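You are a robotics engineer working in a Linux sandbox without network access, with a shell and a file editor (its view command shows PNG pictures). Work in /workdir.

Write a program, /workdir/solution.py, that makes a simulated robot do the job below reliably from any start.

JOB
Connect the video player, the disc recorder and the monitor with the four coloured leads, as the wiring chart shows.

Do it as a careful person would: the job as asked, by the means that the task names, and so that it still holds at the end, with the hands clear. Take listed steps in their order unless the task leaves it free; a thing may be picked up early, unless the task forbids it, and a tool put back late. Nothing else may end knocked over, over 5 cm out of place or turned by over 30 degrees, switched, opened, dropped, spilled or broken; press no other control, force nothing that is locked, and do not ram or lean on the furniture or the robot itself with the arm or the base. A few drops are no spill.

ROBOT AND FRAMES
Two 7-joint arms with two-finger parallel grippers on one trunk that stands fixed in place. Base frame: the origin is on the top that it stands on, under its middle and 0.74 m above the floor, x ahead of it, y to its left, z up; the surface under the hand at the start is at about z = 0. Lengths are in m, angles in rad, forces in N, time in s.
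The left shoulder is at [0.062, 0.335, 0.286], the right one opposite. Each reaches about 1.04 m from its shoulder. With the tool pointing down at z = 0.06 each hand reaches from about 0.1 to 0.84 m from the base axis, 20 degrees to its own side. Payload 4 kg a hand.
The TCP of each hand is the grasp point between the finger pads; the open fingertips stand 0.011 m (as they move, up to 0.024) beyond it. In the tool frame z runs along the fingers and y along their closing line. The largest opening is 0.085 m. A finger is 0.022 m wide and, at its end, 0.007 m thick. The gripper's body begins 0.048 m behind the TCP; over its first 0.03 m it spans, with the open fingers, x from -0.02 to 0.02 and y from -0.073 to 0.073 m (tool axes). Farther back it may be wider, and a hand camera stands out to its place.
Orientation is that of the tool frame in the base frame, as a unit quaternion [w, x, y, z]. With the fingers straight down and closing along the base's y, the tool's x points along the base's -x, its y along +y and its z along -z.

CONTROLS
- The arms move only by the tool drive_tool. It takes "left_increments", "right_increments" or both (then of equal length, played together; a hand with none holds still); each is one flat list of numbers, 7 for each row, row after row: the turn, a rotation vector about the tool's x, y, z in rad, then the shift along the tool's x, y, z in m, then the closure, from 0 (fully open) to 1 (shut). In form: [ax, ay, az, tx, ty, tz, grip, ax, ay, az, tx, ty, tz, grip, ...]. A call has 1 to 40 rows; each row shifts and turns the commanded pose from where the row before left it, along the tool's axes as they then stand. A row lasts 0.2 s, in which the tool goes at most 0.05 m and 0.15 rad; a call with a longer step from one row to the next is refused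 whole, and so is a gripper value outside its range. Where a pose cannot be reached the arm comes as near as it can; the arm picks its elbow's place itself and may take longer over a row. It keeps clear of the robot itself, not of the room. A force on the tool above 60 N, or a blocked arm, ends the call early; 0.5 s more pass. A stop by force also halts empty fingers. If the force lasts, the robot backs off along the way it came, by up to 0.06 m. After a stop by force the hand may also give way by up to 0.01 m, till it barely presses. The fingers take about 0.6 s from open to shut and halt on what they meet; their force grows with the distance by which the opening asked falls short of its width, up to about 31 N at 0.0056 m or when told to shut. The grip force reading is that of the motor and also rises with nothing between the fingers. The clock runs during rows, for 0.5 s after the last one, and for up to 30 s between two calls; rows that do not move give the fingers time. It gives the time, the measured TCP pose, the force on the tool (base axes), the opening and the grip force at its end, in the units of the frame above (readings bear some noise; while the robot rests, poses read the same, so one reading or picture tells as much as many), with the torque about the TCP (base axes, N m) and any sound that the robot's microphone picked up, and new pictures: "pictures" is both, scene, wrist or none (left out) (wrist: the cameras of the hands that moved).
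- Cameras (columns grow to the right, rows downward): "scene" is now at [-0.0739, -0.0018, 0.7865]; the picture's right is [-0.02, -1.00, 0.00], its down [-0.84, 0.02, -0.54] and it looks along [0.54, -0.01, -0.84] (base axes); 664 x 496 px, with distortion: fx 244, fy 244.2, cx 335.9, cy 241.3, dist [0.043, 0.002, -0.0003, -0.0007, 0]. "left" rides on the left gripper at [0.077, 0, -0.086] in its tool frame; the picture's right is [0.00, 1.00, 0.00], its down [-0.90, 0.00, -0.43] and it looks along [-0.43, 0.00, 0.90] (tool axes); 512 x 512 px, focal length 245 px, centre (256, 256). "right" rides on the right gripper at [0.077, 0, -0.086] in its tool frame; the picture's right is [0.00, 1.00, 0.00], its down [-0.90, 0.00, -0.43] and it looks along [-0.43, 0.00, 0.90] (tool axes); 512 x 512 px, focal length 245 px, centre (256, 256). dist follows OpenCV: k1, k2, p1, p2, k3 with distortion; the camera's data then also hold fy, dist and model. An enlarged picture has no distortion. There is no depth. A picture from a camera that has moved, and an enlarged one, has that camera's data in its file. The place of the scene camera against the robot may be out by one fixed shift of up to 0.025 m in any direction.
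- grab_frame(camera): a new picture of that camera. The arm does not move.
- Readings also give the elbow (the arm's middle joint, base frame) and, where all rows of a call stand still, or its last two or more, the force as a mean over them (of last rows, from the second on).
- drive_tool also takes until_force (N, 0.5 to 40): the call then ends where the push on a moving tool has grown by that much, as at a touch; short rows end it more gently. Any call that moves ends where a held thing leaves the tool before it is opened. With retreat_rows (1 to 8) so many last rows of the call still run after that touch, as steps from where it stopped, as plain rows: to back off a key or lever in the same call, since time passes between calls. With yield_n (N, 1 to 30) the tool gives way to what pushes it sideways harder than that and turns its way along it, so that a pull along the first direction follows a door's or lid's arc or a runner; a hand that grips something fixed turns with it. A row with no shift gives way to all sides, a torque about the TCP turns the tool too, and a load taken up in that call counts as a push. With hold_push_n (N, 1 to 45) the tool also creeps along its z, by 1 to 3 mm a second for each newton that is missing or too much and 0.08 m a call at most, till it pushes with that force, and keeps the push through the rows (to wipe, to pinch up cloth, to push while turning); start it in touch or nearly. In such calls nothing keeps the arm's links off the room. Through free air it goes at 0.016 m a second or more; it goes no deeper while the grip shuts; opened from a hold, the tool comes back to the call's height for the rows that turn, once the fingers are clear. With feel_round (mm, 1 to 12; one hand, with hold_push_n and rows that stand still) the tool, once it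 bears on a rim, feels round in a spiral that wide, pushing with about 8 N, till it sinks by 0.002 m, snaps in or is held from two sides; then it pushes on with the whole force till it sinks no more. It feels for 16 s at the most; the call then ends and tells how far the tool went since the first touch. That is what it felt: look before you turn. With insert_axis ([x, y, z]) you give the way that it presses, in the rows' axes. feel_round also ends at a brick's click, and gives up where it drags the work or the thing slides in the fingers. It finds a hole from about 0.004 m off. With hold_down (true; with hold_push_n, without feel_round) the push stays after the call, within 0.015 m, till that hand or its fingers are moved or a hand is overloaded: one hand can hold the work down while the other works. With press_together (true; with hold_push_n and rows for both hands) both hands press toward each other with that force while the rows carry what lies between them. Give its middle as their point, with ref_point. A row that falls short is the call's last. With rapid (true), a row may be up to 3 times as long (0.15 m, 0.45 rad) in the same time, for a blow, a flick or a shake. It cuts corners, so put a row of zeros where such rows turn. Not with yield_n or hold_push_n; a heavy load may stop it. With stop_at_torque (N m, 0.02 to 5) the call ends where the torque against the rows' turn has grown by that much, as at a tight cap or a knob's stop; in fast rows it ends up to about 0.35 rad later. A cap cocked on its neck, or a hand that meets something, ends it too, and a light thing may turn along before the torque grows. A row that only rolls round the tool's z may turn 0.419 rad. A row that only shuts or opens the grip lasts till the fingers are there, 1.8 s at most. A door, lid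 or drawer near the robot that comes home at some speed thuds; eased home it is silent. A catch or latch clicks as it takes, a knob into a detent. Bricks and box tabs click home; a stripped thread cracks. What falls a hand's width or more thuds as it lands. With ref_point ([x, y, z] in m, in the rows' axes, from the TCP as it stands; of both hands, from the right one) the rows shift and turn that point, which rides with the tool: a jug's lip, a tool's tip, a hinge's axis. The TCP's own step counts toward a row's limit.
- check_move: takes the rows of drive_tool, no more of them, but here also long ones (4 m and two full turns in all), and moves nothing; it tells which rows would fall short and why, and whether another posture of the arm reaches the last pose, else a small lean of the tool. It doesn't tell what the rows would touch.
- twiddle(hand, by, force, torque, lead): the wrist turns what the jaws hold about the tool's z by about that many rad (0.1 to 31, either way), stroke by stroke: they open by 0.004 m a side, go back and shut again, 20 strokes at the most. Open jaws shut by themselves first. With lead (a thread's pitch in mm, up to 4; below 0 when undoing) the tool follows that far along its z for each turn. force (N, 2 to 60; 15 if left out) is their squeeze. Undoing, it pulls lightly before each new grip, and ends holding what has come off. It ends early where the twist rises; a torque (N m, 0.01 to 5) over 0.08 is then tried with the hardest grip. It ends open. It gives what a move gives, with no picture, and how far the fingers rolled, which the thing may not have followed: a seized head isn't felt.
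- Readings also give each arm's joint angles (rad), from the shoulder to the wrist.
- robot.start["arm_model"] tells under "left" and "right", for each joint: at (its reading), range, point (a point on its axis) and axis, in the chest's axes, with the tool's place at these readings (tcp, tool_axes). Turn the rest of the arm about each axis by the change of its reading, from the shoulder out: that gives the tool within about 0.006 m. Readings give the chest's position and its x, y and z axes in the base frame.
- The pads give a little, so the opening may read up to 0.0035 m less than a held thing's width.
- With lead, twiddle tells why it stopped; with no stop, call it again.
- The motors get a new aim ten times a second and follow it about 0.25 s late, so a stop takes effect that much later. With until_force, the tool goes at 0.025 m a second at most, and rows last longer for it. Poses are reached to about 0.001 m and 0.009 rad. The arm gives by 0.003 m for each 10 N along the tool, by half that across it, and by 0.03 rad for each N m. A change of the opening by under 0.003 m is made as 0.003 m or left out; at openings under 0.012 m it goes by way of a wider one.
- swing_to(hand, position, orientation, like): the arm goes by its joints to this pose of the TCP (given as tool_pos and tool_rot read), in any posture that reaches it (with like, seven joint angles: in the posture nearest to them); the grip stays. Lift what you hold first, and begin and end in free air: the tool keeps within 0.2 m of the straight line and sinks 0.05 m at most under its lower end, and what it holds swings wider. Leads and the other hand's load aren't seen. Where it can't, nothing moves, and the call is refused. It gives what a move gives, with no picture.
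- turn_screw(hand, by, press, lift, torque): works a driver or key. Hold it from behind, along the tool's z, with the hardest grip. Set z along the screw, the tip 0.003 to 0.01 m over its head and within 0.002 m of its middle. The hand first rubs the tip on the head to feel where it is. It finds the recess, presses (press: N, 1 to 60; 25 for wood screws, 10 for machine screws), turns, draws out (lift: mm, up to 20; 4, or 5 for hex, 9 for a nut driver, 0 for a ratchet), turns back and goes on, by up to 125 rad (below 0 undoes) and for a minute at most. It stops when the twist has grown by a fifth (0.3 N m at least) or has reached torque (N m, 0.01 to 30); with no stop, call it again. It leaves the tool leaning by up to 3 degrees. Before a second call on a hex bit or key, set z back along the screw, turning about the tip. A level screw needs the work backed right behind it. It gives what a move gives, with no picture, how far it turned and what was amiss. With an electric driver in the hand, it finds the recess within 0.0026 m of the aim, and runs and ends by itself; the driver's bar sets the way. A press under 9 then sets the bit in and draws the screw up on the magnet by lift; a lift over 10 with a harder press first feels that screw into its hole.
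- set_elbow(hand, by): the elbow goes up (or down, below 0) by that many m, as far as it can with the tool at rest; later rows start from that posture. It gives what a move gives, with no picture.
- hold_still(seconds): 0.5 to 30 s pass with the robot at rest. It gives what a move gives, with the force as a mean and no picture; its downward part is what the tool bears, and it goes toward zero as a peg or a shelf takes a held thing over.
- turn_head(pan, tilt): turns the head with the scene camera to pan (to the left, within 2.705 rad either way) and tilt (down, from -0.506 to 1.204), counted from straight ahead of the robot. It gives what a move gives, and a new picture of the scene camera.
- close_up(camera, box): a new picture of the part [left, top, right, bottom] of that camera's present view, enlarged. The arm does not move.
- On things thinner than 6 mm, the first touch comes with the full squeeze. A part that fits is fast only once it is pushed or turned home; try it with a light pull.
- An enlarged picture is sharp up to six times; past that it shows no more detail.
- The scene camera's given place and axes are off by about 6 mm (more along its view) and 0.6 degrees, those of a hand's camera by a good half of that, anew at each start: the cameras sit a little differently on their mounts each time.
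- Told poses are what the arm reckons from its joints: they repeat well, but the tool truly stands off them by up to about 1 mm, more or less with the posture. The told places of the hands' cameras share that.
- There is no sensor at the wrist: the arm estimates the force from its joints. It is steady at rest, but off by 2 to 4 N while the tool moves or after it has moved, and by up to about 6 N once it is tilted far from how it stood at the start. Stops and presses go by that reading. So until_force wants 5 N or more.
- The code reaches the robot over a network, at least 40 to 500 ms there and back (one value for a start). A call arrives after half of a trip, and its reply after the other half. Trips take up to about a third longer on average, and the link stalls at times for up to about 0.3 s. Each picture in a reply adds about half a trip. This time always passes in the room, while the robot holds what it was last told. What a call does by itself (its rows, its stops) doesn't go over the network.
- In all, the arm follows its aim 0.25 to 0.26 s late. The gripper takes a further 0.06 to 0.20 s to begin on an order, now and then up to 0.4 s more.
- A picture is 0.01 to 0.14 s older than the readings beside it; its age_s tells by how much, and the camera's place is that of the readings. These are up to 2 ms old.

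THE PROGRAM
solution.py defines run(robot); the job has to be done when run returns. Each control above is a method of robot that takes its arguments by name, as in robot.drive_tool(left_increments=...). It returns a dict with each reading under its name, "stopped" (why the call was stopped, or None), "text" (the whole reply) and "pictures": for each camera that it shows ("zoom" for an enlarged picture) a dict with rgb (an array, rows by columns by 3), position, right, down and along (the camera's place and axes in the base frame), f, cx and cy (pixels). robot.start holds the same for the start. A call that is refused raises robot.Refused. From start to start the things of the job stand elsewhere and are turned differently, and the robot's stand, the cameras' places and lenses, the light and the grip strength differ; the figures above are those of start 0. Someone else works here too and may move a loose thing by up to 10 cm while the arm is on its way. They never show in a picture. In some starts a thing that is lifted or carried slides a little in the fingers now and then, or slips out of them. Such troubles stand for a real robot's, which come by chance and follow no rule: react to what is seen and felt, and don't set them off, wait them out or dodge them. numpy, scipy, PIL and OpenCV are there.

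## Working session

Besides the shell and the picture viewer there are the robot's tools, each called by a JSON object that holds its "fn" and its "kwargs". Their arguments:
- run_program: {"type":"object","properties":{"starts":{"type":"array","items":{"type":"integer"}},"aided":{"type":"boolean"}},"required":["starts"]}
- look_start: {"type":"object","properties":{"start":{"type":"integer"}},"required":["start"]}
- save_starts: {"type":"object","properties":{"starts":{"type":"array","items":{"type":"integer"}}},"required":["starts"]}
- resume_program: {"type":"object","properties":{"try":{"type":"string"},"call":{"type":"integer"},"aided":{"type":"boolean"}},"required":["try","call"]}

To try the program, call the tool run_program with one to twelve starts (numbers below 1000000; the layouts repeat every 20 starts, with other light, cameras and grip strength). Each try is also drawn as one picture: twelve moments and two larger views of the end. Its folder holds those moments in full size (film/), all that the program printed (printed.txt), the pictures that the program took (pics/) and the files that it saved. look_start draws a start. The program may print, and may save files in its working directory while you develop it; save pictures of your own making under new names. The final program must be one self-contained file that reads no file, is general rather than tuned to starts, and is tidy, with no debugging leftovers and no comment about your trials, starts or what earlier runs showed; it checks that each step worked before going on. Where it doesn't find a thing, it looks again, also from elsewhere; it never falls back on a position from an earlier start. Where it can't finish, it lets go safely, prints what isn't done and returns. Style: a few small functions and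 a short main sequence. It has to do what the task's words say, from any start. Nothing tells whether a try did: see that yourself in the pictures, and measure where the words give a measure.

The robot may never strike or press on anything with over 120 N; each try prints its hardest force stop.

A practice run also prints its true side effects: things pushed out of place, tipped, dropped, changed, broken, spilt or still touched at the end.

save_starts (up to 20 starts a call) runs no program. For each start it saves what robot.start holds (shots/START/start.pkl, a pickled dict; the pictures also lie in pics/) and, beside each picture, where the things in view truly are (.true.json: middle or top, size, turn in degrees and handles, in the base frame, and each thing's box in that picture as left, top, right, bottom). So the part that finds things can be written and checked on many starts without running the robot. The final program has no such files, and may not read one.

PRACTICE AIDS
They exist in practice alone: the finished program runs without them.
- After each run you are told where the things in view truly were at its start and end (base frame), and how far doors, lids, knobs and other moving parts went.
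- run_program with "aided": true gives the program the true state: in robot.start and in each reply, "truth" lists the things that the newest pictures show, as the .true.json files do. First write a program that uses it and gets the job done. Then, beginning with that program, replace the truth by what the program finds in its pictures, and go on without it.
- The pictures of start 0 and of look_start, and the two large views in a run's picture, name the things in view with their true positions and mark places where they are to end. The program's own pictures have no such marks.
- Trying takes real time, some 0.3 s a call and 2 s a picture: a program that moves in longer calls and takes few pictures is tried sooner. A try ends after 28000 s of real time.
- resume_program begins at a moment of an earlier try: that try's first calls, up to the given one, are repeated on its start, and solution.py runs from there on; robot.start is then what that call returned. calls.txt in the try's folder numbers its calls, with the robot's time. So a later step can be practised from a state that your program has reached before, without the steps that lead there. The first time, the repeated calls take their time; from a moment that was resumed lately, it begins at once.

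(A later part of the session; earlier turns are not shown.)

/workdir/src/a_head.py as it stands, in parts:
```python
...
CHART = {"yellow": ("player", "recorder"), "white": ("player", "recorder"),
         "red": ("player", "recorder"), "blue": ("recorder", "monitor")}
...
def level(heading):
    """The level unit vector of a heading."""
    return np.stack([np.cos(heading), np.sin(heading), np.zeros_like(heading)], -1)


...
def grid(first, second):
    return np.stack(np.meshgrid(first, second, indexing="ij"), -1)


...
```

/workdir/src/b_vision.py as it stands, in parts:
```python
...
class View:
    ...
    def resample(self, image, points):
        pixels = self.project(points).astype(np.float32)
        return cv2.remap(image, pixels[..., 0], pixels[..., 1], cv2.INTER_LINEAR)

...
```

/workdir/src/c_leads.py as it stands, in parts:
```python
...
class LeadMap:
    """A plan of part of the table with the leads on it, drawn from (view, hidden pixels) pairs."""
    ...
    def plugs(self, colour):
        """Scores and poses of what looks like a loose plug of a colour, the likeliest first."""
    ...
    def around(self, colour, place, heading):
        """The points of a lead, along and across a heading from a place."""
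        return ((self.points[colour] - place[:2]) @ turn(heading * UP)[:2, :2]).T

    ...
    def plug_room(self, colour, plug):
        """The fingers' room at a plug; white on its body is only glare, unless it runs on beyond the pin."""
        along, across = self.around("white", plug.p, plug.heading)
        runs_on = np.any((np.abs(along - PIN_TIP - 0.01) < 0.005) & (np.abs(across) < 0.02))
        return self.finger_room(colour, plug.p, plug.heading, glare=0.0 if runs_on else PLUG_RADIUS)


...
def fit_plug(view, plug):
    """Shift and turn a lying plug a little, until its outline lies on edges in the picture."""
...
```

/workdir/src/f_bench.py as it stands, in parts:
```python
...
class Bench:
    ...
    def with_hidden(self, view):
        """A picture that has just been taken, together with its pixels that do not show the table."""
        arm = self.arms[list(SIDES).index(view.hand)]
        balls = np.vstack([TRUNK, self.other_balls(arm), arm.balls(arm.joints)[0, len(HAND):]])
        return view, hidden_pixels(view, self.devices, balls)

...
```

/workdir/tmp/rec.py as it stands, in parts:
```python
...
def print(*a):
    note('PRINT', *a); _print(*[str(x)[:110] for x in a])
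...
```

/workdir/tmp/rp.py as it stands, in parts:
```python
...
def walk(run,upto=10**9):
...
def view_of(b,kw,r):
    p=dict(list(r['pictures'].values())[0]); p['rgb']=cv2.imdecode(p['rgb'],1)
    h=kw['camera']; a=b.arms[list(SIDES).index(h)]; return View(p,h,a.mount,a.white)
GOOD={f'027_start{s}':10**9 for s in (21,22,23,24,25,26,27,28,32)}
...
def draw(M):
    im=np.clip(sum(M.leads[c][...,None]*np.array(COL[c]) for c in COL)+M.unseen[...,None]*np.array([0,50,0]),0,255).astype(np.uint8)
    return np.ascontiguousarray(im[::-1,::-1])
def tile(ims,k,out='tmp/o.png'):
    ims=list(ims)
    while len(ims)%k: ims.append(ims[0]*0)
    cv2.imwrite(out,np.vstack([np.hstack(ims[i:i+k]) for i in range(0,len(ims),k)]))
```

```bash
cd /workdir && cat src/f_bench.py src/g_choose.py
```

```text
# ---------------------------------------------------------------- the bench and looking it over

class Bench:
    """The two arms and what is known of the table."""

    def __init__(self, robot):
        readings = dict(robot.start)
        self.heard = set()
        self.arms = [Arm(robot, name, readings, self.heard) for name in SIDES]
        self.devices, self.failures, self.tries = {}, [], Counter()

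    def other(self, arm):
        return self.arms[self.arms[0] is arm]

    def other_balls(self, arm):
        other = self.other(arm)
        return other.balls(other.joints)[0]

    def way(self, arm, posture, anchor=None):
        return route(arm, arm.joints, posture, self.devices, self.other_balls(arm), anchor)

    def go(self, arm, posture, anchor=None):
        """Swing an arm to a posture; the other arm makes way if it has to."""
        other, way = self.other(arm), self.way(arm, posture, anchor)
        if not other.busy and (not way or gaps(arm.balls(posture), self.other_balls(arm)).min() < 0.06):
            self.reach(other, station(other, OUT_OF_THE_WAY))
            way = self.way(arm, posture, anchor)
        if not way:
            raise Setback(f"the {arm.name} arm has no clear way")
        for leg in way:
            arm.swing(leg)

    def reach(self, arm, pose):
        """Swing an arm to a tool pose; tells whether that was possible as things stand."""
        if np.linalg.norm(arm.pose.p - pose.p) < 0.01 and np.allclose(arm.pose.R, pose.R, atol=0.05):
            return True
        cost, postures = postures_for(arm, [pose], self.devices, self.other_balls(arm))
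        easiest = postures[np.argsort(cost + travel([arm.joints], postures[:, 0])[0])[:3], 0]
        way = next(filter(None, (self.way(arm, posture) for posture in easiest)), [])
        try:
            for leg in way:
                arm.swing(leg)
        except Setback:
            return False
        return bool(way)

    def look_from(self, lookout):
        """Take both hands to a look-out and return their pictures."""
        lowest_first = sorted(self.arms, key=lambda arm: arm.pose.p[2])
        there = {arm: self.reach(arm, station(arm, lookout)) for arm in lowest_first}
        return [arm.look() for arm in self.arms if there[arm] or self.reach(arm, station(arm, lookout))]

    def with_hidden(self, view):
        """A picture that has just been taken, together with its pixels that do not show the table."""
        arm = self.arms[list(SIDES).index(view.hand)]
        balls = np.vstack([TRUNK, self.other_balls(arm), arm.balls(arm.joints)[0, len(HAND):]])
        return view, hidden_pixels(view, self.devices, balls)

    def open_sockets(self):
        return [(colour, self.devices[name]) for colour, name in ORDER if colour not in self.devices[name].filled]

    def mishaps(self, place):
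        """How often something has gone wrong at a place."""
        return sum(np.linalg.norm(place[:2] - failure[:2]) < 0.02 for failure in self.failures)


def station(arm, lookout):
    """The tool pose of a look-out."""
    x, y, z, heading, tilt, roll = lookout
    axes = tool_axes(arm.side * heading, tilt, arm.side * roll)
    return Pose([x, arm.side * y, z] - axes @ CAMERA, axes)


def faces(view, device, colour, furthest=0.6):
    """Whether a socket is near enough to a camera, turned towards it, and in its picture clear of the fingers."""
    socket = device.socket(colour)
    ray = socket - view.camera.p
    return (view.shows(socket) and view.project(socket)[1] < 280
            and np.linalg.norm(ray) < min(furthest, ray @ device.axes[:, 0] / 0.3))


def sightings_of(devices, views, reach, furthest=0.6):
    """The open sockets that show clearly in the pictures, within `reach` of where they are expected."""
    found = []
    for view, device in product(views, devices):
        for colour in sorted(set(device.sockets) - device.filled):
            if faces(view, device, colour, furthest):
                pixel, quality = spot_socket(view, device, colour, reach)
                if quality > 0.25:
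                    found.append((view, device, colour, pixel))
    return found


def close_views(bench):
    """Pictures of the sockets from nearby, from three sides with each hand."""
    views = []
    for arm, (name, colour) in zip(bench.arms, (("player", "red"), ("recorder", "blue"))):
        device = bench.devices[name]
        for heading, roll in ((0.6, 0.0), (0.0, 0.35), (-0.45, 0.0)):
            for tilt in (0.42, 0.25, 0.1):
                axes = tool_axes(device.place[2] + arm.side * heading, tilt, arm.side * roll)
                pose = Pose(device.socket(colour) - axes @ (CAMERA + 0.26 * CAMERA_AIM), axes)
                if hand_room(pose, bench.devices) > 0.03 and bench.reach(arm, pose):
                    views.append(arm.look())
                    break
        bench.reach(arm, station(arm, LOOKOUTS[0]))
    return views


def best_guesses(views):
    """For each device that shows, the rough place at which most of its sockets are seen in all the pictures."""
    guesses = [guess for view in views for guess in guess_devices(view).values()]
    guesses.sort(key=lambda guess: guess[0] * (1 + len(sightings_of([guess[1]], views, 0.01))))
    return {device.name: device for _, device in guesses}


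def measure_devices(bench, views):
    """Fit the devices and the cameras' mounts to close pictures; returns the fewest sockets seen on a device."""
    devices = list(bench.devices.values())
    for reach in (0.014, 0.007, 0.004):
        sightings = sightings_of(devices, views, reach, 0.42)
        if not sightings:
            return 0
        misfit = fit_devices(devices, sightings, [arm.mount for arm in bench.arms])
    note("survey", len(views), len(sightings), misfit, {d.name: d.place for d in devices}, [a.mount for a in bench.arms])
    seen = Counter(device for device, _ in {sighting[1:3] for sighting in sightings})
    return min(seen[device] for device in devices) if misfit < 1.0 else 0


def find_devices(bench):
    """Find the three devices from afar, then measure them from nearby; tells whether that worked."""
    far, near, sockets = [], [], 0
    for lookout in LOOKOUTS:
        far += bench.look_from(lookout)
        bench.devices = best_guesses(far + near)
        if len(bench.devices) == len(DEVICES):
            near += close_views(bench)
            bench.devices = best_guesses(far + near)
            sockets = measure_devices(bench, near)
            if sockets >= 2:
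                break
    return sockets > 0


def follow_devices(bench, views):
    """Keep up with a device that has been shifted."""
    for device in {device for _, device in bench.open_sockets()}:
        before = device.place.copy()
        sightings = sightings_of([device], views, 0.02)
        if not sightings and any(faces(view, device, colour) for view, colour in product(views, device.sockets)):
            device.place[:] = best_guesses(views).get(device.name, device).place
            sightings = sightings_of([device], views, 0.02)
        if sightings:
            fit_devices([device], sightings)
        shift = max(np.linalg.norm(device.socket(c) - Device(device.name, before).socket(c)) for c in device.sockets)
        note("follow", device.name, len(sightings), shift)
        if not sightings or shift < 0.005:
            device.place[:] = before


def check_plugs(bench, views):
    """Count a socket as open again if its plug is gone: it was heard to pop out, or the hole shows."""
    for device in bench.devices.values():
        for colour in sorted(device.filled):
            shown = [share for share in (plug_shows(view, device, colour) for view in views) if share is not None]
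            holes = [spot_socket(view, device, colour, 0.005)[1] for view in views if faces(view, device, colour)]
            note("check", colour, device.name, shown, holes) if shown and np.mean(shown) < 0.3 else 0
            if shown and np.mean(shown) < 0.2 and ("pop" in bench.heard or max(holes, default=0) > 0.3):
                device.filled.remove(colour)


def look_over(bench, lookouts):
    """Check the devices and their plugs, and draw a plan of the table with the leads on it."""
    views = []
    for lookout in lookouts:
        new = bench.look_from(lookout)
        follow_devices(bench, new)
        check_plugs(bench, new)
        views += [bench.with_hidden(view) for view in new]
    left, right = bench.devices["player"].place[1] + 0.24, bench.devices["monitor"].place[1] - 0.2
    return LeadMap(views, (0.3, (left + right) / 2), (0.3, (left - right) / 2), 0.0015)


# ---------------------------------------------------------------- choosing what to do next

# A job takes a plug to its socket; `pick` and `put` are the arm's postures at its two ends.
Job = namedtuple("Job", "colour device plug arm tilt roll pick put", defaults=(None, None, None))
# A drag pinches a lead at a place and carries it by a shift and a swivel, from the posture `start`.
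Drag = namedtuple("Drag", "colour arm place heading tilt start shift swivel")


def looks_like(plug, seated):
    """Whether what seems to be a plug on the table is only the boot of a seated one."""
    return np.linalg.norm((plug.p - seated.p)[:2]) < 0.045 and plug.R[:, 0] @ seated.R[:, 0] > 0.7


def lead_ends(bench, table, colour):
    """The poses of a lead's two plugs, in the order of its devices on the chart; None for one that is not seen."""
    devices = [bench.devices[name] for name in CHART[colour]]
    ends = [device.seat(colour) if colour in device.filled else None for device in devices]
    found = sorted(table.plugs(colour), key=lambda scored: 0.1 * bench.mishaps(scored[1].p) - scored[0])
    found = [plug for _, plug in found if not any(end and looks_like(plug, end) for end in ends)]
    loose = sorted(found[:ends.count(None)], key=lambda plug: -plug.p[1])
    if len(loose) == 1 and ends == [None, None] and loose[0].R[1, 0] < 0:
        return [None, loose[0]]
    return [end or (loose.pop(0) if loose else None) for end in ends]


def lead_course(first, second):
    """Roughly where a lead will lie between two plugs: a curve of its length that leaves both straight."""
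    t = np.linspace(0, 1, 40)[:, None]
    for bulge in np.arange(0.06, 0.3, 0.02):
        knots = [plug.p + (BOOT_END - bulge * inner) * plug.R[:, 0]
                 for plug, inner in ((first, 0), (first, 1), (second, 1), (second, 0))]
        course = np.hstack([(1 - t) ** 3, 3 * t * (1 - t) ** 2, 3 * t ** 2 * (1 - t), t ** 3]) @ knots
        if np.linalg.norm(np.diff(course, axis=0), axis=1).sum() > LEAD_LENGTH:
            break
    return np.vstack([first.p, course])


def grasp_of(plug, tilt):
    """The tool pose that takes a lying plug by the rear of its body."""
    return pinch_at(plug.p - 0.003 * plug.R[:, 0], plug.heading, tilt) + 0.001 * UP


def pinch_at(place, heading, tilt):
    """The tool pose in which the shut fingertips just reach the table at a place."""
    return fingertips_at(np.array([*place[:2], 0.011 * np.sin(tilt)]), tool_axes(heading, tilt))


def way_in(device, colour, roll, hold):
    """Tool poses that bring a plug home: waiting above and before the socket, just short of it, and seated."""
    seated = device.seat(colour, roll) @ hold
    short = seated + (HALF_BODY - PIN_TIP - STANDOFF) * device.axes[:, 0]
    return [short + device.axes @ [-0.03, 0, 0.05], short, seated]


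def anchor_of(bench, colour):
    """Where a lead leaves its seated plug; None if both plugs are loose."""
    seats = [device.seat(colour) for device in bench.devices.values() if colour in device.filled]
    return seats[0].p + BOOT_END * seats[0].R[:, 0] if seats else None


def job_options(bench, job, rolls):
    """Costs and completed jobs, for one arm and tilt, at each roll about the plug that leaves room for the hand."""
    grasp, device, options = grasp_of(job.plug, job.tilt), job.device, []
    ways = {roll: way_in(device, job.colour, roll, job.plug.inverse @ grasp) for roll in rolls}
    ways = {roll: poses for roll, poses in ways.items()
            if hand_room(poses[-1] + 0.005 * device.axes[:, 0], bench.devices) > 0.002}
    if not ways or hand_room(grasp, bench.devices) < 0.004:
        return []
    pick_cost, picks = postures_for(job.arm, [grasp + HOVER * UP, grasp], bench.devices)
    pick_cost += travel([job.arm.joints], picks[:, 0])[0]
    for roll in ways if len(picks) else ():
        put_cost, puts = postures_for(job.arm, ways[roll], bench.devices)
        if len(puts):
            cost = pick_cost[:, None] + put_cost + 2 * travel(picks[:, 0], puts[:, 0]) + abs(roll) + 2 * job.tilt
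            pick, put = np.unravel_index(np.argmin(cost), cost.shape)
            options.append((cost[pick, put], job._replace(roll=roll, pick=picks[pick], put=puts[put])))
    return options


def plan_job(bench, plug, colour, device):
    """The easiest way for either arm to take a plug to its socket, or None."""
    for rolls in ((0.0, 0.25, -0.25), (0.5, -0.5, 0.7, -0.7, -0.9)):
        options = [option for arm, tilt in product(bench.arms, (0.2, 0.33, 0.45))
                   for option in job_options(bench, Job(colour, device, plug, arm, tilt), rolls)]
        for _, job in sorted(options, key=lambda option: option[0])[:5]:
            if route(job.arm, job.pick[0], job.put[0], bench.devices, None, anchor_of(bench, colour)):
                note("job", colour, device.name, job.arm.name, _, job.tilt, job.roll, plug.p[:2], np.degrees(plug.heading), round(np.abs(job.pick[0] - job.put[0]).max(), 1))
                return job
    return None


def pinches_near(bench, table, colour, target, margin):
    """Place, heading, tilt and opening of each way to take hold of a lead alone, the best near a target first."""
    points, options = table.points[colour], []
    for point in points[np.unique(np.round(points / (10 * table.step)), axis=0, return_index=True)[1]]:
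        for heading in np.arange(-np.pi, np.pi, np.pi / 12):
            place, opening = table.astride(colour, np.append(point, 0), heading) or (None, None)
            free = table.finger_room(colour, place, heading, opening) if opening else -1
            if free < margin:
                continue
            distance = np.linalg.norm(place - target)
            for tilt in (0.15, 0.35) if distance < 0.012 else (0.15,):
                room = hand_room(pinch_at(place, heading, tilt), bench.devices, opening)
                cost = 10 * distance + 20 * opening + np.exp(-room / 0.005) + np.exp(-free / 0.008)
                if room > margin:
                    options.append((cost + bench.mishaps(place), place, heading, tilt, opening))
    return [option[1:] for option in sorted(options, key=lambda option: option[0])]


def drops_for(bench, table, colour, plug, place, heading, slack):
    """Shifts and turns of a pinched lead that leave its plug in the open, with the plug's pose, the best first.

    A plug close to the fingers moves and turns with them; one further off only trails behind.
    """
    heading += np.pi * (level(heading) @ (plug.p + 0.02 * plug.R[:, 0] - place) < 0)
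    trailing = np.linalg.norm(plug.p - place) > 0.05
    reach = np.linalg.norm(plug.p - place) if trailing else level(heading) @ (plug.p - place)
    steps, anchor, options = np.arange(-0.12, 0.13, 0.03), anchor_of(bench, colour), []
    for x, y, swivel in product(steps, steps, (0.0,) if trailing else (-0.7, 0.0, 0.7)):
        goal = place + [x, y, 0]
        trail = plug.p - goal
        bearing = np.arctan2(trail[1], trail[0]) if trailing else heading + swivel
        moved = Pose(goal + reach * level(bearing), turn(bearing * UP))
        gain = np.linalg.norm(trail) - reach if trailing else np.linalg.norm(moved.p - plug.p)
        if gain < 0.04 or (anchor is not None and np.linalg.norm(goal - anchor) > max(
                slack - abs(reach), np.linalg.norm(place - anchor) - 0.01)):
            continue
        room = min(table.finger_room(colour, moved.p, bearing), hand_room(grasp_of(moved, 0.3), bench.devices),
                   table.finger_room(colour, goal, heading + swivel) + 0.02)
        astray = max(0, 0.2 - moved.p[0]) + max(0, abs(moved.p[1]) - 0.36)
        options.append((4 * np.hypot(x, y) + 0.3 * abs(swivel) - 40 * min(room, 0.04) + 15 * astray
                        + max(0, -moved.R[0, 0]) + bench.mishaps(moved.p), goal - place, swivel, moved))
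    return [option[1:] for option in sorted(options, key=lambda option: option[0])]


def drag_poses(drag):
    """Tool poses of a drag: above the lead, on it, lifted, carried over, set down and above it again."""
    take = pinch_at(drag.place, drag.heading, drag.tilt)
    leave = pinch_at(drag.place + drag.shift, drag.heading + drag.swivel, drag.tilt) + 0.003 * UP
    return [take + HOVER * UP, take, take + 0.05 * UP, leave + 0.05 * UP, leave, leave + HOVER * UP]


def plan_drag(bench, table, colour, plug, device=None):
    """A way to pull an awkward plug out to where an arm can take it to its device, or None.

    Without a device the plug's pose is only a guess, and the lead is not pulled away from its seated end.
    """
    jobs, slack = {}, LEAD_LENGTH - 0.04 if device else 0.0

    def workable(drop):
        cell = (*np.round(drop[2].p / 0.05), round(drop[2].heading / 0.7))
        if cell not in jobs and device and len(jobs) < 40:
            jobs[cell] = plan_job(bench, drop[2], colour, device)
        return jobs.get(cell)

    for place, heading, tilt, _ in pinches_near(bench, table, colour, plug.p, 0.003)[:25]:
        options, drops = [], drops_for(bench, table, colour, plug, place, heading, slack)
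        for (shift, swivel, _), arm in product(list(islice(filter(workable, drops), 3)) or drops[:3], bench.arms):
            drag = Drag(colour, arm, place, heading, tilt, None, shift, swivel)
            if min(hand_room(pose, bench.devices) for pose in drag_poses(drag)) > 0.002:
                cost, postures = postures_for(arm, drag_poses(drag), bench.devices)
                cost += travel([arm.joints], postures[:, 0])[0] + 0.3 * len(options)
                options += [(cost[index], drag._replace(start=postures[index, 0])) for index in np.argsort(cost)[:1]]
        for _, drag in sorted(options, key=lambda option: option[0]):
            if route(drag.arm, drag.arm.joints, drag.start, bench.devices, None):
                note("drag", colour, drag.arm.name, _, "plug", plug.p[:2], np.degrees(plug.heading), "at", place[:2], np.degrees(heading), tilt, drag.shift[:2], drag.swivel)
                return drag
    return None


def next_step(bench, table):
    """The next plug to push home, or else the next one to drag into the open; None if none can be reached."""
    ends = {colour: dict(zip(CHART[colour], lead_ends(bench, table, colour))) for colour in CHART}
    loose = [(ends[c][device.name], c, device) for c, device in bench.open_sockets() if ends[c][device.name]]

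    def rank(plug, colour, device):
        far_end = [end for name, end in ends[colour].items() if name != device.name][0]
        course = lead_course(device.seat(colour), far_end or plug)[:, :2]
        buries = sum(cdist(course, [other.p[:2]]).min() < 0.04 for other, c, _ in loose if c != colour)
        covered = table.plug_room(colour, plug) < 0.001 or bench.mishaps(plug.p) > 1
        return 3 * covered + buries + 0.7 * bench.tries[colour, device.name]

    note("rank", *[f"{c[0]}{d.name[0]}:{rank(p, c, d):.1f}" for p, c, d in loose])
    for plug, colour, device in sorted(loose, key=lambda entry: rank(*entry)):
        if bench.tries[colour, device.name] < MOST_TRIES:
            step = bench.mishaps(plug.p) < 2 and plan_job(bench, plug, colour, device)
            step = step or plan_drag(bench, table, colour, plug, device)
            if step:
                bench.tries[colour, device.name] += 1
                return step
            note("stuck", colour, device.name, plug.p, np.degrees(plug.heading))
    return None


def step_for_unseen(bench, table):
    """A drag for a lead whose loose plug is hidden: it is taken far from its other plug."""
    for colour, device in bench.open_sockets():
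        ends, points = lead_ends(bench, table, colour), np.insert(table.points[colour], 2, PLUG_RADIUS, 1)
        if None in ends and len(points) and bench.tries[colour, device.name] < MOST_TRIES:
            known = (ends[0] or ends[1] or Pose(np.median(points, 0), None)).p
            spans = np.linalg.norm(points - known, axis=1)
            away = points[np.argmax(spans * (spans < LEAD_LENGTH + 0.05))] - known
            drag = plan_drag(bench, table, colour, Pose(known + away, turn(np.arctan2(away[1], away[0]) * UP)))
            if drag:
                bench.tries[colour, device.name] += 1
                return drag
    return None
```

```bash
cd /workdir && cat src/h_work.py
```

```text
# ---------------------------------------------------------------- handling plugs and leads

def zoom_on(arm, point, size):
    """An enlarged picture, `size` pixels wide, round a point."""
    local = (point - arm.pose.p) @ arm.pose.R - CAMERA
    pixel = 256 + 245 * np.array([local[1], local @ np.cross(CAMERA_AIM, [0, 1, 0])]) / (local @ CAMERA_AIM)
    left, top = np.clip(pixel - size / 2, 0, 512 - size).astype(int).tolist()
    return arm.look([left, top, left + size, top + size])


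def look_closely(bench, arm, place):
    view = zoom_on(arm, place, 200)
    return view, LeadMap([bench.with_hidden(view)], place, (0.07, 0.07), 0.0005)


def take(arm, pose, widths):
    """Lower the fingers to a pose and shut them on something within a range of widths."""
    arm.move(pose + 0.02 * UP)
    free = arm.reading("contact_force")
    if not arm.move(pose, step=0.007) or arm.reading("contact_force")[2] - free[2] > 10:
        raise Setback("the fingers did not get down to the table")
    note("down", arm.pose.p - pose.p, arm.reading("contact_force") - free)
    arm.grip(0.0)
    note("gripped", arm.reading("width"))
    check_held(arm, widths)


def check_held(arm, widths=(0.0095, 0.0135)):
    if not widths[0] < arm.reading("width") < widths[1]:
        raise Setback(f"the {arm.name} hand does not hold what it should")


def let_go(arm):
    """Open the fingers a little and lift them clear."""
    if arm.opening < OPENING:
        arm.grip(OPENING)
    if arm.pose.p[2] < 0.085:
        arm.move(arm.pose + (0.03 * UP - 0.05 * arm.pose.R[:, 2]))
    arm.opening, arm.busy = OPENING, False


def pull_clear(bench, drag):
    """Pinch a lead and carry it gently a little way, so that its plug comes to lie in the open."""
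    arm = drag.arm
    try:
        bench.go(arm, drag.start)
        pinches = pinches_near(bench, look_closely(bench, arm, drag.place)[1], drag.colour, drag.place, 0.0)
        pinches = [(place, heading, opening) for place, heading, tilt, opening in pinches if tilt == drag.tilt
                   and abs(wrap(heading - drag.heading)) < 0.3 and np.linalg.norm(place - drag.place) < 0.03]
        if not pinches:
            raise Setback(f"the {drag.colour} lead cannot be taken alone here")
        place, heading, arm.opening = pinches[0]
        note("pinch", place - drag.place, arm.opening, heading - drag.heading)
        shift, swivel = drag.place + drag.shift - place, drag.heading + drag.swivel - heading
        _, down, lifted, carried, laid, _ = drag_poses(
            drag._replace(place=place, heading=heading, shift=shift, swivel=swivel))
        take(arm, down, (0.0005, 0.02))
        if not (arm.move(lifted, step=0.005, until_force=8) and arm.move(carried, step=0.005, until_force=8)):
            arm.move(Pose(np.append(down.p[:2], arm.pose.p[2]), down.R), step=0.012)
            arm.move(down + 0.003 * UP, step=0.012)
            raise Setback(f"the {drag.colour} lead is caught on something")
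        note("dragged", arm.reading("width"), arm.reading("contact_force"))
        arm.move(laid, step=0.012)
    finally:
        bench.failures.append(drag.place)
        let_go(arm)


def pick_up(bench, job):
    """Look closely at the plug, take it and lift it; returns the tool's pose in the plug's frame."""
    arm = job.arm
    bench.go(arm, job.pick[0])
    view, table = look_closely(bench, arm, job.plug.p)
    near = [plug for _, plug in table.plugs(job.colour)
            if np.linalg.norm(plug.p - job.plug.p) < 0.025 and plug.R[:, 0] @ job.plug.R[:, 0] > 0.85]
    if not near:
        raise Setback(f"the {job.colour} plug is not where it was")
    plug = fit_plug(view, near[0])
    grasp = grasp_of(plug, job.tilt)
    room = table.plug_room(job.colour, plug)
    note("hover", plug.p[:2], np.degrees(plug.heading), room, plug=plug, colour=job.colour)
    if room < -0.001 or hand_room(grasp, bench.devices) < 0:
        bench.failures.append(plug.p)
        raise Setback(f"there is no room for the fingers at the {job.colour} plug")
    take(arm, grasp, (0.0095, 0.0135))
    hold = Pose((plug.inverse @ arm.pose).p * [1, 0, 1], tool_axes(0.0, job.tilt))
    note("hold", hold=hold, colour=job.colour)
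    note("zoom", zoom_on(arm, plug.p, 130) and "") 
    arm.move(arm.pose + HOVER * UP, step=0.02)
    check_held(arm)
    return hold


def plan_brace(bench, job):
    """A start posture and a pose for the other hand on top of the device, nearly in line with the socket."""
    helper, device = bench.other(job.arm), job.device
    others = np.vstack([*job.arm.balls(job.put), bench.other_balls(helper)])
    options = []
    for depth, aside, lean, heading in product((0.06, 0.13), (0.0, 0.06), (0.0, 0.4, 0.7), (0.7, 1.8, -1.2)):
        edge = device.size[1] / 2 - 0.03
        across = np.clip(device.sockets[job.colour] + helper.side * aside, -edge, edge)
        point = device.point([depth, across, device.size[2] + 0.011 * np.sin(lean)])
        pose = fingertips_at(point, turn([-helper.side * lean, 0, 0]) @ tool_axes(helper.side * heading, 0.0))
        cost, postures = postures_for(helper, [pose + 0.05 * UP, pose], bench.devices, others)
        cost += travel([helper.joints], postures[:, 0])[0] + 10 * abs(across - device.sockets[job.colour]) + lean
        options += [(cost[index], postures[index, 0], pose) for index in np.argsort(cost)[:1]]
    for _, posture, pose in sorted(options, key=lambda option: option[0])[:8]:
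        if bench.way(helper, posture):
            return posture, pose
    raise Setback(f"the {helper.name} hand cannot get to the top of the {device.name}")


def hold_down(bench, job):
    """Press the other hand's shut fingers on top of the device, so that it does not slide away from the plug."""
    helper = bench.other(job.arm)
    posture, pose = plan_brace(bench, job)
    bench.go(helper, posture)
    helper.opening, helper.busy = 0.0, True
    helper.move(pose + 0.006 * UP, step=0.012)
    helper.drive(STILL, hold_push_n=25, hold_down=True, insert_axis=(-UP @ pose.R).tolist())
    note("brace", pose.p, helper.pose.p - pose.p, helper.reading("contact_force"), helper.readings["stopped"])
    if helper.reading("contact_force")[2] < 12:
        raise Setback(f"the {helper.name} hand does not bear on the {job.device.name}")


def press(arm, device, force, rows=STILL, **options):
    """Push the held plug straight into a device's front, and ease off again."""
    axis = (device.axes[:, 0] @ arm.pose.R).tolist()
    arm.readings.update({"heard": None, f"the {arm.name} tool went since the first touch": None}); note("x")
    arm.drive(rows, hold_push_n=force, insert_axis=axis, **options)
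    note("push", arm.readings.get("heard"), arm.readings.get(f"the {arm.name} tool went since the first touch"), arm.readings.get(f"{arm.name}_mean force"))
    if arm.reading("contact_force") @ device.axes[:, 0] < -7:
        arm.drive(STILL, hold_push_n=2, insert_axis=axis)


def push_from_behind(job):
    """Drive home a plug that binds half way in: take it by the boot, where it cannot slide, and rock it."""
    arm, device, axes = job.arm, job.device, tool_axes(0.0, job.tilt)
    front_corner = np.array([BOOT_END - 0.001, 0.0, -0.002])
    arm.grip(OPENING)
    arm.move(device.seat(job.colour, job.roll) @ fingertips_at(front_corner + 0.011 * axes[:, 0], axes), step=0.008)
    arm.grip(0.0)
    note("zoom", zoom_on(arm, device.seat(job.colour).p, 130) and "")
    check_held(arm, (0.002, 0.0135))
    phase = np.linspace(0, np.pi, 37)
    spiral = np.sin(phase)[:, None] * (np.outer(np.cos(6 * phase), device.axes[:, 1]) + np.outer(np.sin(6 * phase), UP))
    for force, sway in ((24, 0.04), (28, 0.06)):
        if "snap" not in arm.heard:
            press(arm, device, force, np.pad(sway * np.diff(spiral, axis=0) @ arm.pose.R, ((0, 0), (0, 3))),
                  ref_point=((device.socket(job.colour) - arm.pose.p) @ arm.pose.R).tolist())


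def line_up(bench, job, hold, raised):
    """Bring the pin just before the hole, as the hand's camera sees it between the fingers."""
    arm, device = job.arm, job.device
    if not arm.move(way_in(device, job.colour, job.roll, hold)[1] + raised * UP, step=0.012):
        raise Setback(f"the way to the {device.name}'s {job.colour} socket is blocked")
    check_held(arm)
    view = zoom_on(arm, (arm.pose @ hold.inverse).p, 130)
    pixel, quality = spot_socket(view, device, job.colour, 0.006, rim=False)
    shift = view.on_level(pixel, SOCKET_Z) - device.socket(job.colour)
    note("standoff", quality, shift @ device.axes, hold=hold, seat=device.seat(job.colour, job.roll))
    if quality > 0.2:
        device.place[:2] += shift[:2]
    elif quality < 0.05 and not bench.mishaps(device.socket(job.colour)):
        bench.failures.append(device.socket(job.colour))
        raise Setback(f"the {device.name}'s {job.colour} socket is not before the plug")
    arm.move(way_in(device, job.colour, job.roll, hold)[1] + raised * UP + 0.004 * device.axes[:, 0])


def push_home(bench, job, hold):
    """Push the plug into its socket until it clicks."""
    arm, device = job.arm, job.device
    arm.heard.discard("snap")
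    for raised in (0.0, -0.0035, 0.0035):
        line_up(bench, job, hold, raised)
        press(arm, device, 26, feel_round=4)
        missing = (way_in(device, job.colour, job.roll, hold)[2].p - arm.pose.p) @ device.axes[:, 0]
        note("depth", -missing)
        note("zoom", zoom_on(arm, (arm.pose @ hold.inverse).p, 130) and "")
        if "snap" in arm.heard:
            break
        if missing < 0.008:
            push_from_behind(job)
            break
    if "snap" not in arm.heard:
        raise Setback(f"the {job.colour} plug did not click into the {device.name}")
    device.filled.add(job.colour)


def release_device(helper):
    if helper.busy:
        helper.opening, helper.busy = OPENING, False
        helper.move(helper.pose + 0.06 * UP)


def put_back(bench, job):
    """Draw a plug back from its socket and lay it where it came from."""
    arm = job.arm
    if np.linalg.norm(arm.pose.p - job.device.socket(job.colour)) < 0.07:
        arm.move(arm.pose + -0.03 * job.device.axes[:, 0], step=0.01)
        arm.move(arm.pose + 0.05 * UP)
    release_device(bench.other(arm))
    bench.go(arm, job.pick[0], anchor_of(bench, job.colour))
    arm.move(grasp_of(job.plug, job.tilt) + 0.004 * UP, step=0.015)


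def carry(bench, job, hold):
    """Swing the held plug to where it waits above and before its socket."""
    arm, waiting = job.arm, way_in(job.device, job.colour, job.roll, hold)[0]
    bench.go(arm, arm.solve(waiting, job.put[:1], 10)[0][0], anchor_of(bench, job.colour))
    check_held(arm)
    note("zoom", zoom_on(arm, (arm.pose @ hold.inverse).p, 130) and "")
    if np.linalg.norm(arm.reading("contact_force")) > 12:
        raise Setback(f"the {job.colour} lead is caught on something")


def connect(bench, job):
    """Take one plug from the table to its socket."""
    arm = job.arm
    try:
        arm.busy = True
        hold = pick_up(bench, job)
        carry(bench, job, hold)
        hold_down(bench, job)
        push_home(bench, job, hold)
    except Setback:
        bench.failures.append(job.plug.p)
        if arm.opening == 0 and arm.reading("width") > 0.002 and arm.pose.p[2] > 0.045:
            put_back(bench, job)
        raise
    finally:
        let_go(arm)
        release_device(bench.other(arm))


# ---------------------------------------------------------------- the job

def choose_step(bench, unsure):
    """Look the table over, from more sides if need be; None when nothing is left that can be done."""
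    if unsure or not bench.open_sockets():
        look_over(bench, LOOKOUTS[1:])
    step = next_step(bench, look_over(bench, LOOKOUTS[:1]))
    if step or not bench.open_sockets():
        return step
    table = look_over(bench, LOOKOUTS)
    return next_step(bench, table) or step_for_unseen(bench, table)


def connect_all(bench):
    """Take step after step until every plug is seen to be home, or none that is left can be reached."""
    step = choose_step(bench, False)
    while step:
        try:
            (connect if isinstance(step, Job) else pull_clear)(bench, step)
            step = choose_step(bench, False)
        except Setback as setback:
            print("Setback:", setback)
            step = choose_step(bench, True)


def run(robot):
    bench = Bench(robot)
    for arm in bench.arms:
        arm.grip(OPENING)
    if not find_devices(bench):
        print("Not done: the three devices cannot be made out, so no lead is connected.")
        return
    connect_all(bench)
    for colour, device in bench.open_sockets():
        print(f"Not done: the {colour} plug is not in the {device.name}.")
```

```bash
cd /workdir && cat tmp/e16.py && ls runs | tail -30 && cat tmp/rec.py
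```

```text
"""all hover pictures: plug found? room old vs new"""
exec(open('tmp/rp.py').read())
GOOD.update({'028_start53':364,'029_start93':260,'027_start30':300})
ims=[];tot=0
for run in sorted(os.listdir('runs')):
    if not run.startswith(tuple(sys.argv[1:])): continue
    want=False
    for b,name,kw,r in walk(run,GOOD.get(run,10**9)):
        if name=='note' and kw['args'][0]=='job': place=np.append(kw['args'][7],0.006); col=kw['args'][1]; hd=np.radians(kw['args'][8]); want=True
        if name=='note' and kw['args'][0]=='drag': want=False
        if name=='close_up' and want:
            want=False; tot+=1
            v=view_of(b,kw,r); M=LeadMap([b.with_hidden(v)],place,(0.07,0.07),0.0005)
            near=[(s,p) for s,p in M.plugs(col) if np.linalg.norm(p.p-place)<0.025 and p.R[:,0]@level(hd)>0.85]
            show=not near or near[0][0]<1.05
            if near:
                p=fit_plug(v,near[0][1]); new=M.plug_room(col,p)
                L=np.abs(np.hstack([M.around(o,p.p,p.heading) for o in CHART if o!=col]).T); old=(L[L[:,1]>=0.006]-[0.011,0.018]).max(1).min(initial=0.05)
                show|=(new<-0.001)!=(old<-0.001)
            if show:
                print(run,b.n,col,near and (round(float(near[0][0]),2),round(old,4),round(new,4)),int(b.arms[0].white),int(b.arms[1].white))
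                cells=M.corner+grid(*[np.arange(0,0.14,0.0005)]*2); rgb=v.resample(v.rgb,np.insert(cells,2,0.006,-1))[:280,:280]
                im=np.vstack([rgb.astype(np.uint8)[::-1,::-1,::-1],draw(M)[:280,:280]]); cv2.putText(im,f'{run[1:3]}_{run[9:]} {b.n}',(5,20),0,0.6,(0,255,0),2); ims.append(im)
print(tot)
if ims: tile(ims,5,f'tmp/o_{sys.argv[1]}.png')
028_start40
028_start45
028_start49
028_start50
028_start53
028_start55
029_start113
029_start41
029_start42
029_start54
029_start58
029_start60
029_start65
029_start69
029_start70
029_start73
029_start75
029_start93
030_start123
030_start124
030_start126
030_start127
030_start128
030_start131
030_start132
030_start133
030_start136
030_start137
030_start139
030_start153


# ---- development recorder ----
import pickle as _pk, time as _time
_run = run
_state = {}
def _fmt(x):
    if isinstance(x, np.ndarray) and x.ndim == 0: x = x.item()
    if isinstance(x, dict): return '{' + ' '.join(f'{k}:{_fmt(v)}' for k, v in x.items()) + '}'
    if isinstance(x, (list, tuple, np.ndarray)): return '[' + ' '.join(_fmt(v) for v in x) + ']'
    if isinstance(x, (float, np.floating)): return ('%.4f' % x) if abs(x) < 0.1 else ('%.3f' % x if abs(x) < 10 else '%.0f' % x)
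    return str(x)
def note(*a, **k):
    if a[0] in ("x", "zoom"): return
    try: _note(*a, **k)
    except Exception as e: _state['f'].write('note failed %r\n' % (e,))
def _note(*a, **k):
    r = _state['rec']
    _state['f'].write('%4d t=%5.1f ' % (r.n, r.t) + ' '.join(_fmt(x) for x in a) + '\n'); _state['f'].flush()
    r.log.append(('note', dict(args=[str(x) if isinstance(x, Exception) else x for x in a], **{q: (tuple(v) if isinstance(v, Pose) else v) for q, v in k.items()}), {'pictures': {}}))
_print = print
def print(*a):
    note('PRINT', *a); _print(*[str(x)[:110] for x in a])
class _Rec:
    def __init__(s, robot):
        s._r = robot; s.start = robot.start; s.Refused = robot.Refused; s.log = []; s.n = 0; s.t = 0
    def __getattr__(s, name):
        f = getattr(s._r, name)
        def g(**kw):
            s.n += 1
            try:
                rep = f(**kw)
            except s.Refused as e:
                note('   [refused]', name, str(e)[:300]); raise
            s.t = rep.get('time_s', s.t)
            r = dict(rep); r.pop('text', None); r['n'] = s.n
            r['pictures'] = {k: {**v, 'rgb': cv2.imencode('.png', v['rgb'])[1]} for k, v in (rep.get('pictures') or {}).items()}
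            s.log.append((name, kw, r))
            if (rep.get('stopped') or rep.get('heard')) and not (rep.get('heard') in (None,'snap') and 'it sank' in str(rep.get('stopped'))): note('   [%s]' % name, str(rep.get('stopped'))[:150], '| heard', rep.get('heard'))
            return rep
        return g
def run(robot):
    r = _state['rec'] = _Rec(robot); _state['f'] = open('notes.txt', 'w'); t = _time.time()
    try: _run(r)
    finally:
        note('END real %.0f s, cpu %.0f s' % (_time.time() - t, _time.process_time()))
        _pk.dump((robot.start, r.log), open('log.pkl', 'wb'))
```

```bash
cd /workdir && cat tmp/rp.py && cat > tmp/e17.py <<'E'
"""hover pictures: room with the pin included"""
exec(open('tmp/rp.py').read())
GOOD.update({'028_start53':364,'029_start93':260,'027_start30':300})
ims=[];tot=0
for run in sorted(os.listdir('runs')):
    if not run.startswith(tuple(sys.argv[1:])): continue
    want=False
    for b,name,kw,r in walk(run,GOOD.get(run,10**9)):
        if name=='note' and kw['args'][0]=='job': place=np.append(kw['args'][7],0.006); col=kw['args'][1]; hd=np.radians(kw['args'][8]); want=True
        if name=='note' and kw['args'][0]=='drag': want=False
        if name=='close_up' and want:
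            want=False; tot+=1
            v=view_of(b,kw,r); M=LeadMap([b.with_hidden(v)],place,(0.07,0.07),0.0005)
            near=[(s,p) for s,p in M.plugs(col) if np.linalg.norm(p.p-place)<0.025 and p.R[:,0]@level(hd)>0.85]
            if near:
                p=fit_plug(v,near[0][1]); old=M.plug_room(col,p)
                pin=0.05
                for o in set(CHART)-{col}:
                    al,ac=M.around(o,p.p,p.heading)
                    g=np.maximum(np.abs(al-0.019)-0.008,np.abs(ac)-0.005)
                    if o=='white': g=g[np.abs(ac)>=0.004]
                    pin=g.min(initial=pin)
                if pin<0.002 and old>=-0.001:
                    print(run,b.n,col,round(old,4),round(pin,4))
                    cells=M.corner+grid(*[np.arange(0,0.14,0.0005)]*2); rgb=v.resample(v.rgb,np.insert(cells,2,0.006,-1))[:280,:280]
                    im=np.vstack([rgb.astype(np.uint8)[::-1,::-1,::-1],draw(M)[:280,:280]]); cv2.putText(im,f'{run[1:3]}_{run[9:]} {b.n} {pin*1000:.0f}',(5,20),0,0.6,(0,255,0),2); ims.append(im)
print(tot)
if ims: tile(ims,6,f'tmp/o_{sys.argv[1]}.png')
E
(python tmp/e17.py 029 > tmp/a29.txt 2>&1 &) ; python tmp/e17.py 030; sleep 20; cat tmp/a29.txt; grep -l "PRINT" runs/029*/notes.txt runs/030*/notes.txt | while read f; do echo $f; grep PRINT $f | cut -c1-130; done
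```

```text
"""replay helper: walk(run) yields (bench, name, kw, reply) with bench state rebuilt from the log"""
import pickle,sys,time,json,glob,os
exec(''.join(open(f).read() for f in sorted(glob.glob('src/[a-z]_*.py'))))
def note(*a,**k): pass
np.set_printoptions(linewidth=200,suppress=True,precision=3)
class FakeRobot:
    def __init__(s,st): s.start=st
def walk(run,upto=10**9):
    st,log=pickle.load(open(f'runs/{run}/log.pkl','rb'))
    b=Bench(FakeRobot(st)); job=None; b.n=0
    sv=[kw['args'] for name,kw,r in log if name=='note' and kw['args'][0]=='survey']
    if sv:
        b.devices={n:Device(n,p) for n,p in sv[0][4].items()}
        for a,m in zip(b.arms,sv[0][5]): a.mount[:]=m
    for name,kw,r in log:
        if name=='note':
            a=kw['args']
            if a[0]=='job': job=(a[1],a[2])
            if a[0]=='push' and a[1] and 'snap' in a[1]: b.devices[job[1]].filled.add(job[0])
        else:
            b.n=r['n']
            if b.n>upto: return
            if r['pictures'] and b.n<60:
                a=b.arms[list(SIDES).index(kw['camera'])]; a.white=max(a.white,np.percentile(cv2.imdecode(list(r['pictures'].values())[0]['rgb'],1),99.9))
            b.arms[0].readings.update({k:v for k,v in r.items() if k!='pictures'})
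        yield b,name,kw,r
def view_of(b,kw,r):
    p=dict(list(r['pictures'].values())[0]); p['rgb']=cv2.imdecode(p['rgb'],1)
    h=kw['camera']; a=b.arms[list(SIDES).index(h)]; return View(p,h,a.mount,a.white)
GOOD={f'027_start{s}':10**9 for s in (21,22,23,24,25,26,27,28,32)}
GOOD.update({'027_start20':236,'027_start29':226,'019_start33':10**9,'019_start35':10**9})
COL={'yellow':(0,255,255),'red':(0,0,255),'blue':(255,80,0),'white':(255,255,255)}
def draw(M):
    im=np.clip(sum(M.leads[c][...,None]*np.array(COL[c]) for c in COL)+M.unseen[...,None]*np.array([0,50,0]),0,255).astype(np.uint8)
    return np.ascontiguousarray(im[::-1,::-1])
def tile(ims,k,out='tmp/o.png'):
    ims=list(ims)
    while len(ims)%k: ims.append(ims[0]*0)
    cv2.imwrite(out,np.vstack([np.hstack(ims[i:i+k]) for i in range(0,len(ims),k)]))
030_start123 234 yellow 0.0036 -0.001
030_start126 240 blue 0.0135 -0.0025
030_start127 62 yellow 0.0332 -0.0006
030_start127 88 yellow 0.0076 -0.001
030_start131 147 yellow 0.0239 -0.001
030_start133 290 blue 0.006 -0.005
030_start136 221 yellow 0.0204 -0.0009
030_start153 290 blue 0.0131 -0.0014
108
029_start41 255 yellow 0.0011 -0.005
029_start54 97 yellow 0.05 -0.001
029_start54 223 blue 0.0106 -0.0047
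029_start75 101 yellow 0.05 -0.0009
029_start75 236 yellow 0.05 -0.0009
029_start75 288 yellow 0.05 -0.001
029_start93 70 yellow 0.05 -0.001
107
runs/029_start41/notes.txt
 228 t=429.3 PRINT Setback: there is no room for the fingers at the yellow plug
runs/029_start60/notes.txt
 238 t=486.4 PRINT Setback: there is no room for the fingers at the yellow plug
 265 t=538.2 PRINT Setback: there is no room for the fingers at the yellow plug
 292 t=592.9 PRINT Setback: there is no room for the fingers at the yellow plug
 321 t=657.4 PRINT Setback: there is no room for the fingers at the yellow plug
runs/029_start69/notes.txt
  33 t= 81.3 PRINT Setback: the right hand does not hold what it should
 228 t=487.4 PRINT Setback: the yellow lead is caught on something
 242 t=517.1 PRINT Setback: there is no room for the fingers at the blue plug
 314 t=679.3 PRINT Setback: there is no room for the fingers at the blue plug
runs/029_start73/notes.txt
 258 t=570.5 PRINT Setback: there is no room for the fingers at the blue plug
 288 t=640.4 PRINT Setback: there is no room for the fingers at the blue plug
runs/029_start75/notes.txt
 121 t=246.4 PRINT Setback: the player's yellow socket is not before the plug
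 236 t=496.5 PRINT Setback: the yellow plug is not where it was
 288 t=609.1 PRINT Setback: the yellow plug is not where it was
runs/029_start93/notes.txt
 237 t=464.6 PRINT Setback: the blue lead is caught on something
 271 t=527.8 PRINT Setback: the way to the recorder's blue socket is blocked
 284 t=552.7 PRINT Setback: the left arm did not get to the planned posture
 298 t=578.7 PRINT Setback: the left arm did not get to the planned posture
 322 t=630.7 PRINT Setback: the blue lead is caught on something
 346 t=680.0 PRINT Setback: the blue lead is caught on something
 369 t=722.6 PRINT Setback: the blue lead is caught on something
 401 t=796.4 PRINT Setback: the fingers did not get down to the table
 440 t=873.0 PRINT Setback: the left arm did not get to the planned posture
 453 t=899.6 PRINT Setback: the left arm did not get to the planned posture
 471 t=933.8 PRINT Setback: the fingers did not get down to the table
 515 t=1027.5 PRINT Setback: the right hand does not bear on the recorder
 548 t=1100.2 PRINT Setback: the fingers did not get down to the table
 579 t=1161.7 PRINT Setback: the right hand does not bear on the recorder
 628 t=1275.5 PRINT Setback: the fingers did not get down to the table
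 650 t=1313.1 PRINT Setback: the left arm did not get to the planned posture
 681 t=1371.1 PRINT Setback: the right hand does not bear on the recorder
 712 t=1428.8 PRINT Setback: the right hand does not bear on the recorder
 734 t=1459.7 PRINT Not done: the blue plug is not in the recorder.
runs/030_start126/notes.txt
 198 t=391.2 PRINT Setback: the monitor's blue socket is not before the plug
 265 t=511.7 PRINT Setback: there is no room for the fingers at the blue plug
runs/030_start128/notes.txt
 243 t=476.9 PRINT Setback: there is no room for the fingers at the white plug
runs/030_start131/notes.txt
 198 t=386.2 PRINT Setback: there is no room for the fingers at the red plug
 212 t=415.6 PRINT Setback: there is no room for the fingers at the blue plug
 265 t=524.8 PRINT Setback: there is no room for the fingers at the blue plug
runs/030_start133/notes.txt
 259 t=552.1 PRINT Setback: there is no room for the fingers at the blue plug
 312 t=666.3 PRINT Setback: the recorder's blue socket is not before the plug
runs/030_start137/notes.txt
 249 t=510.8 PRINT Setback: the right arm has no clear way
 263 t=537.6 PRINT Setback: there is no room for the fingers at the blue plug
runs/030_start153/notes.txt
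 259 t=605.8 PRINT Setback: there is no room for the fingers at the blue plug
 312 t=731.3 PRINT Setback: the recorder's blue socket is not before the plug
```

```bash
cd /workdir && python -c "
import cv2,numpy as np
a=cv2.imread('tmp/o_030.png');b=cv2.imread('tmp/o_029.png');print(a.shape,b.shape)
cv2.imwrite('tmp/o.png',np.hstack([np.vstack([a[:560],b[:560]]),np.vstack([a[560:,:560],b[560:,:560]])]))"
```

```text
(1120, 1680, 3) (1120, 1680, 3)
```

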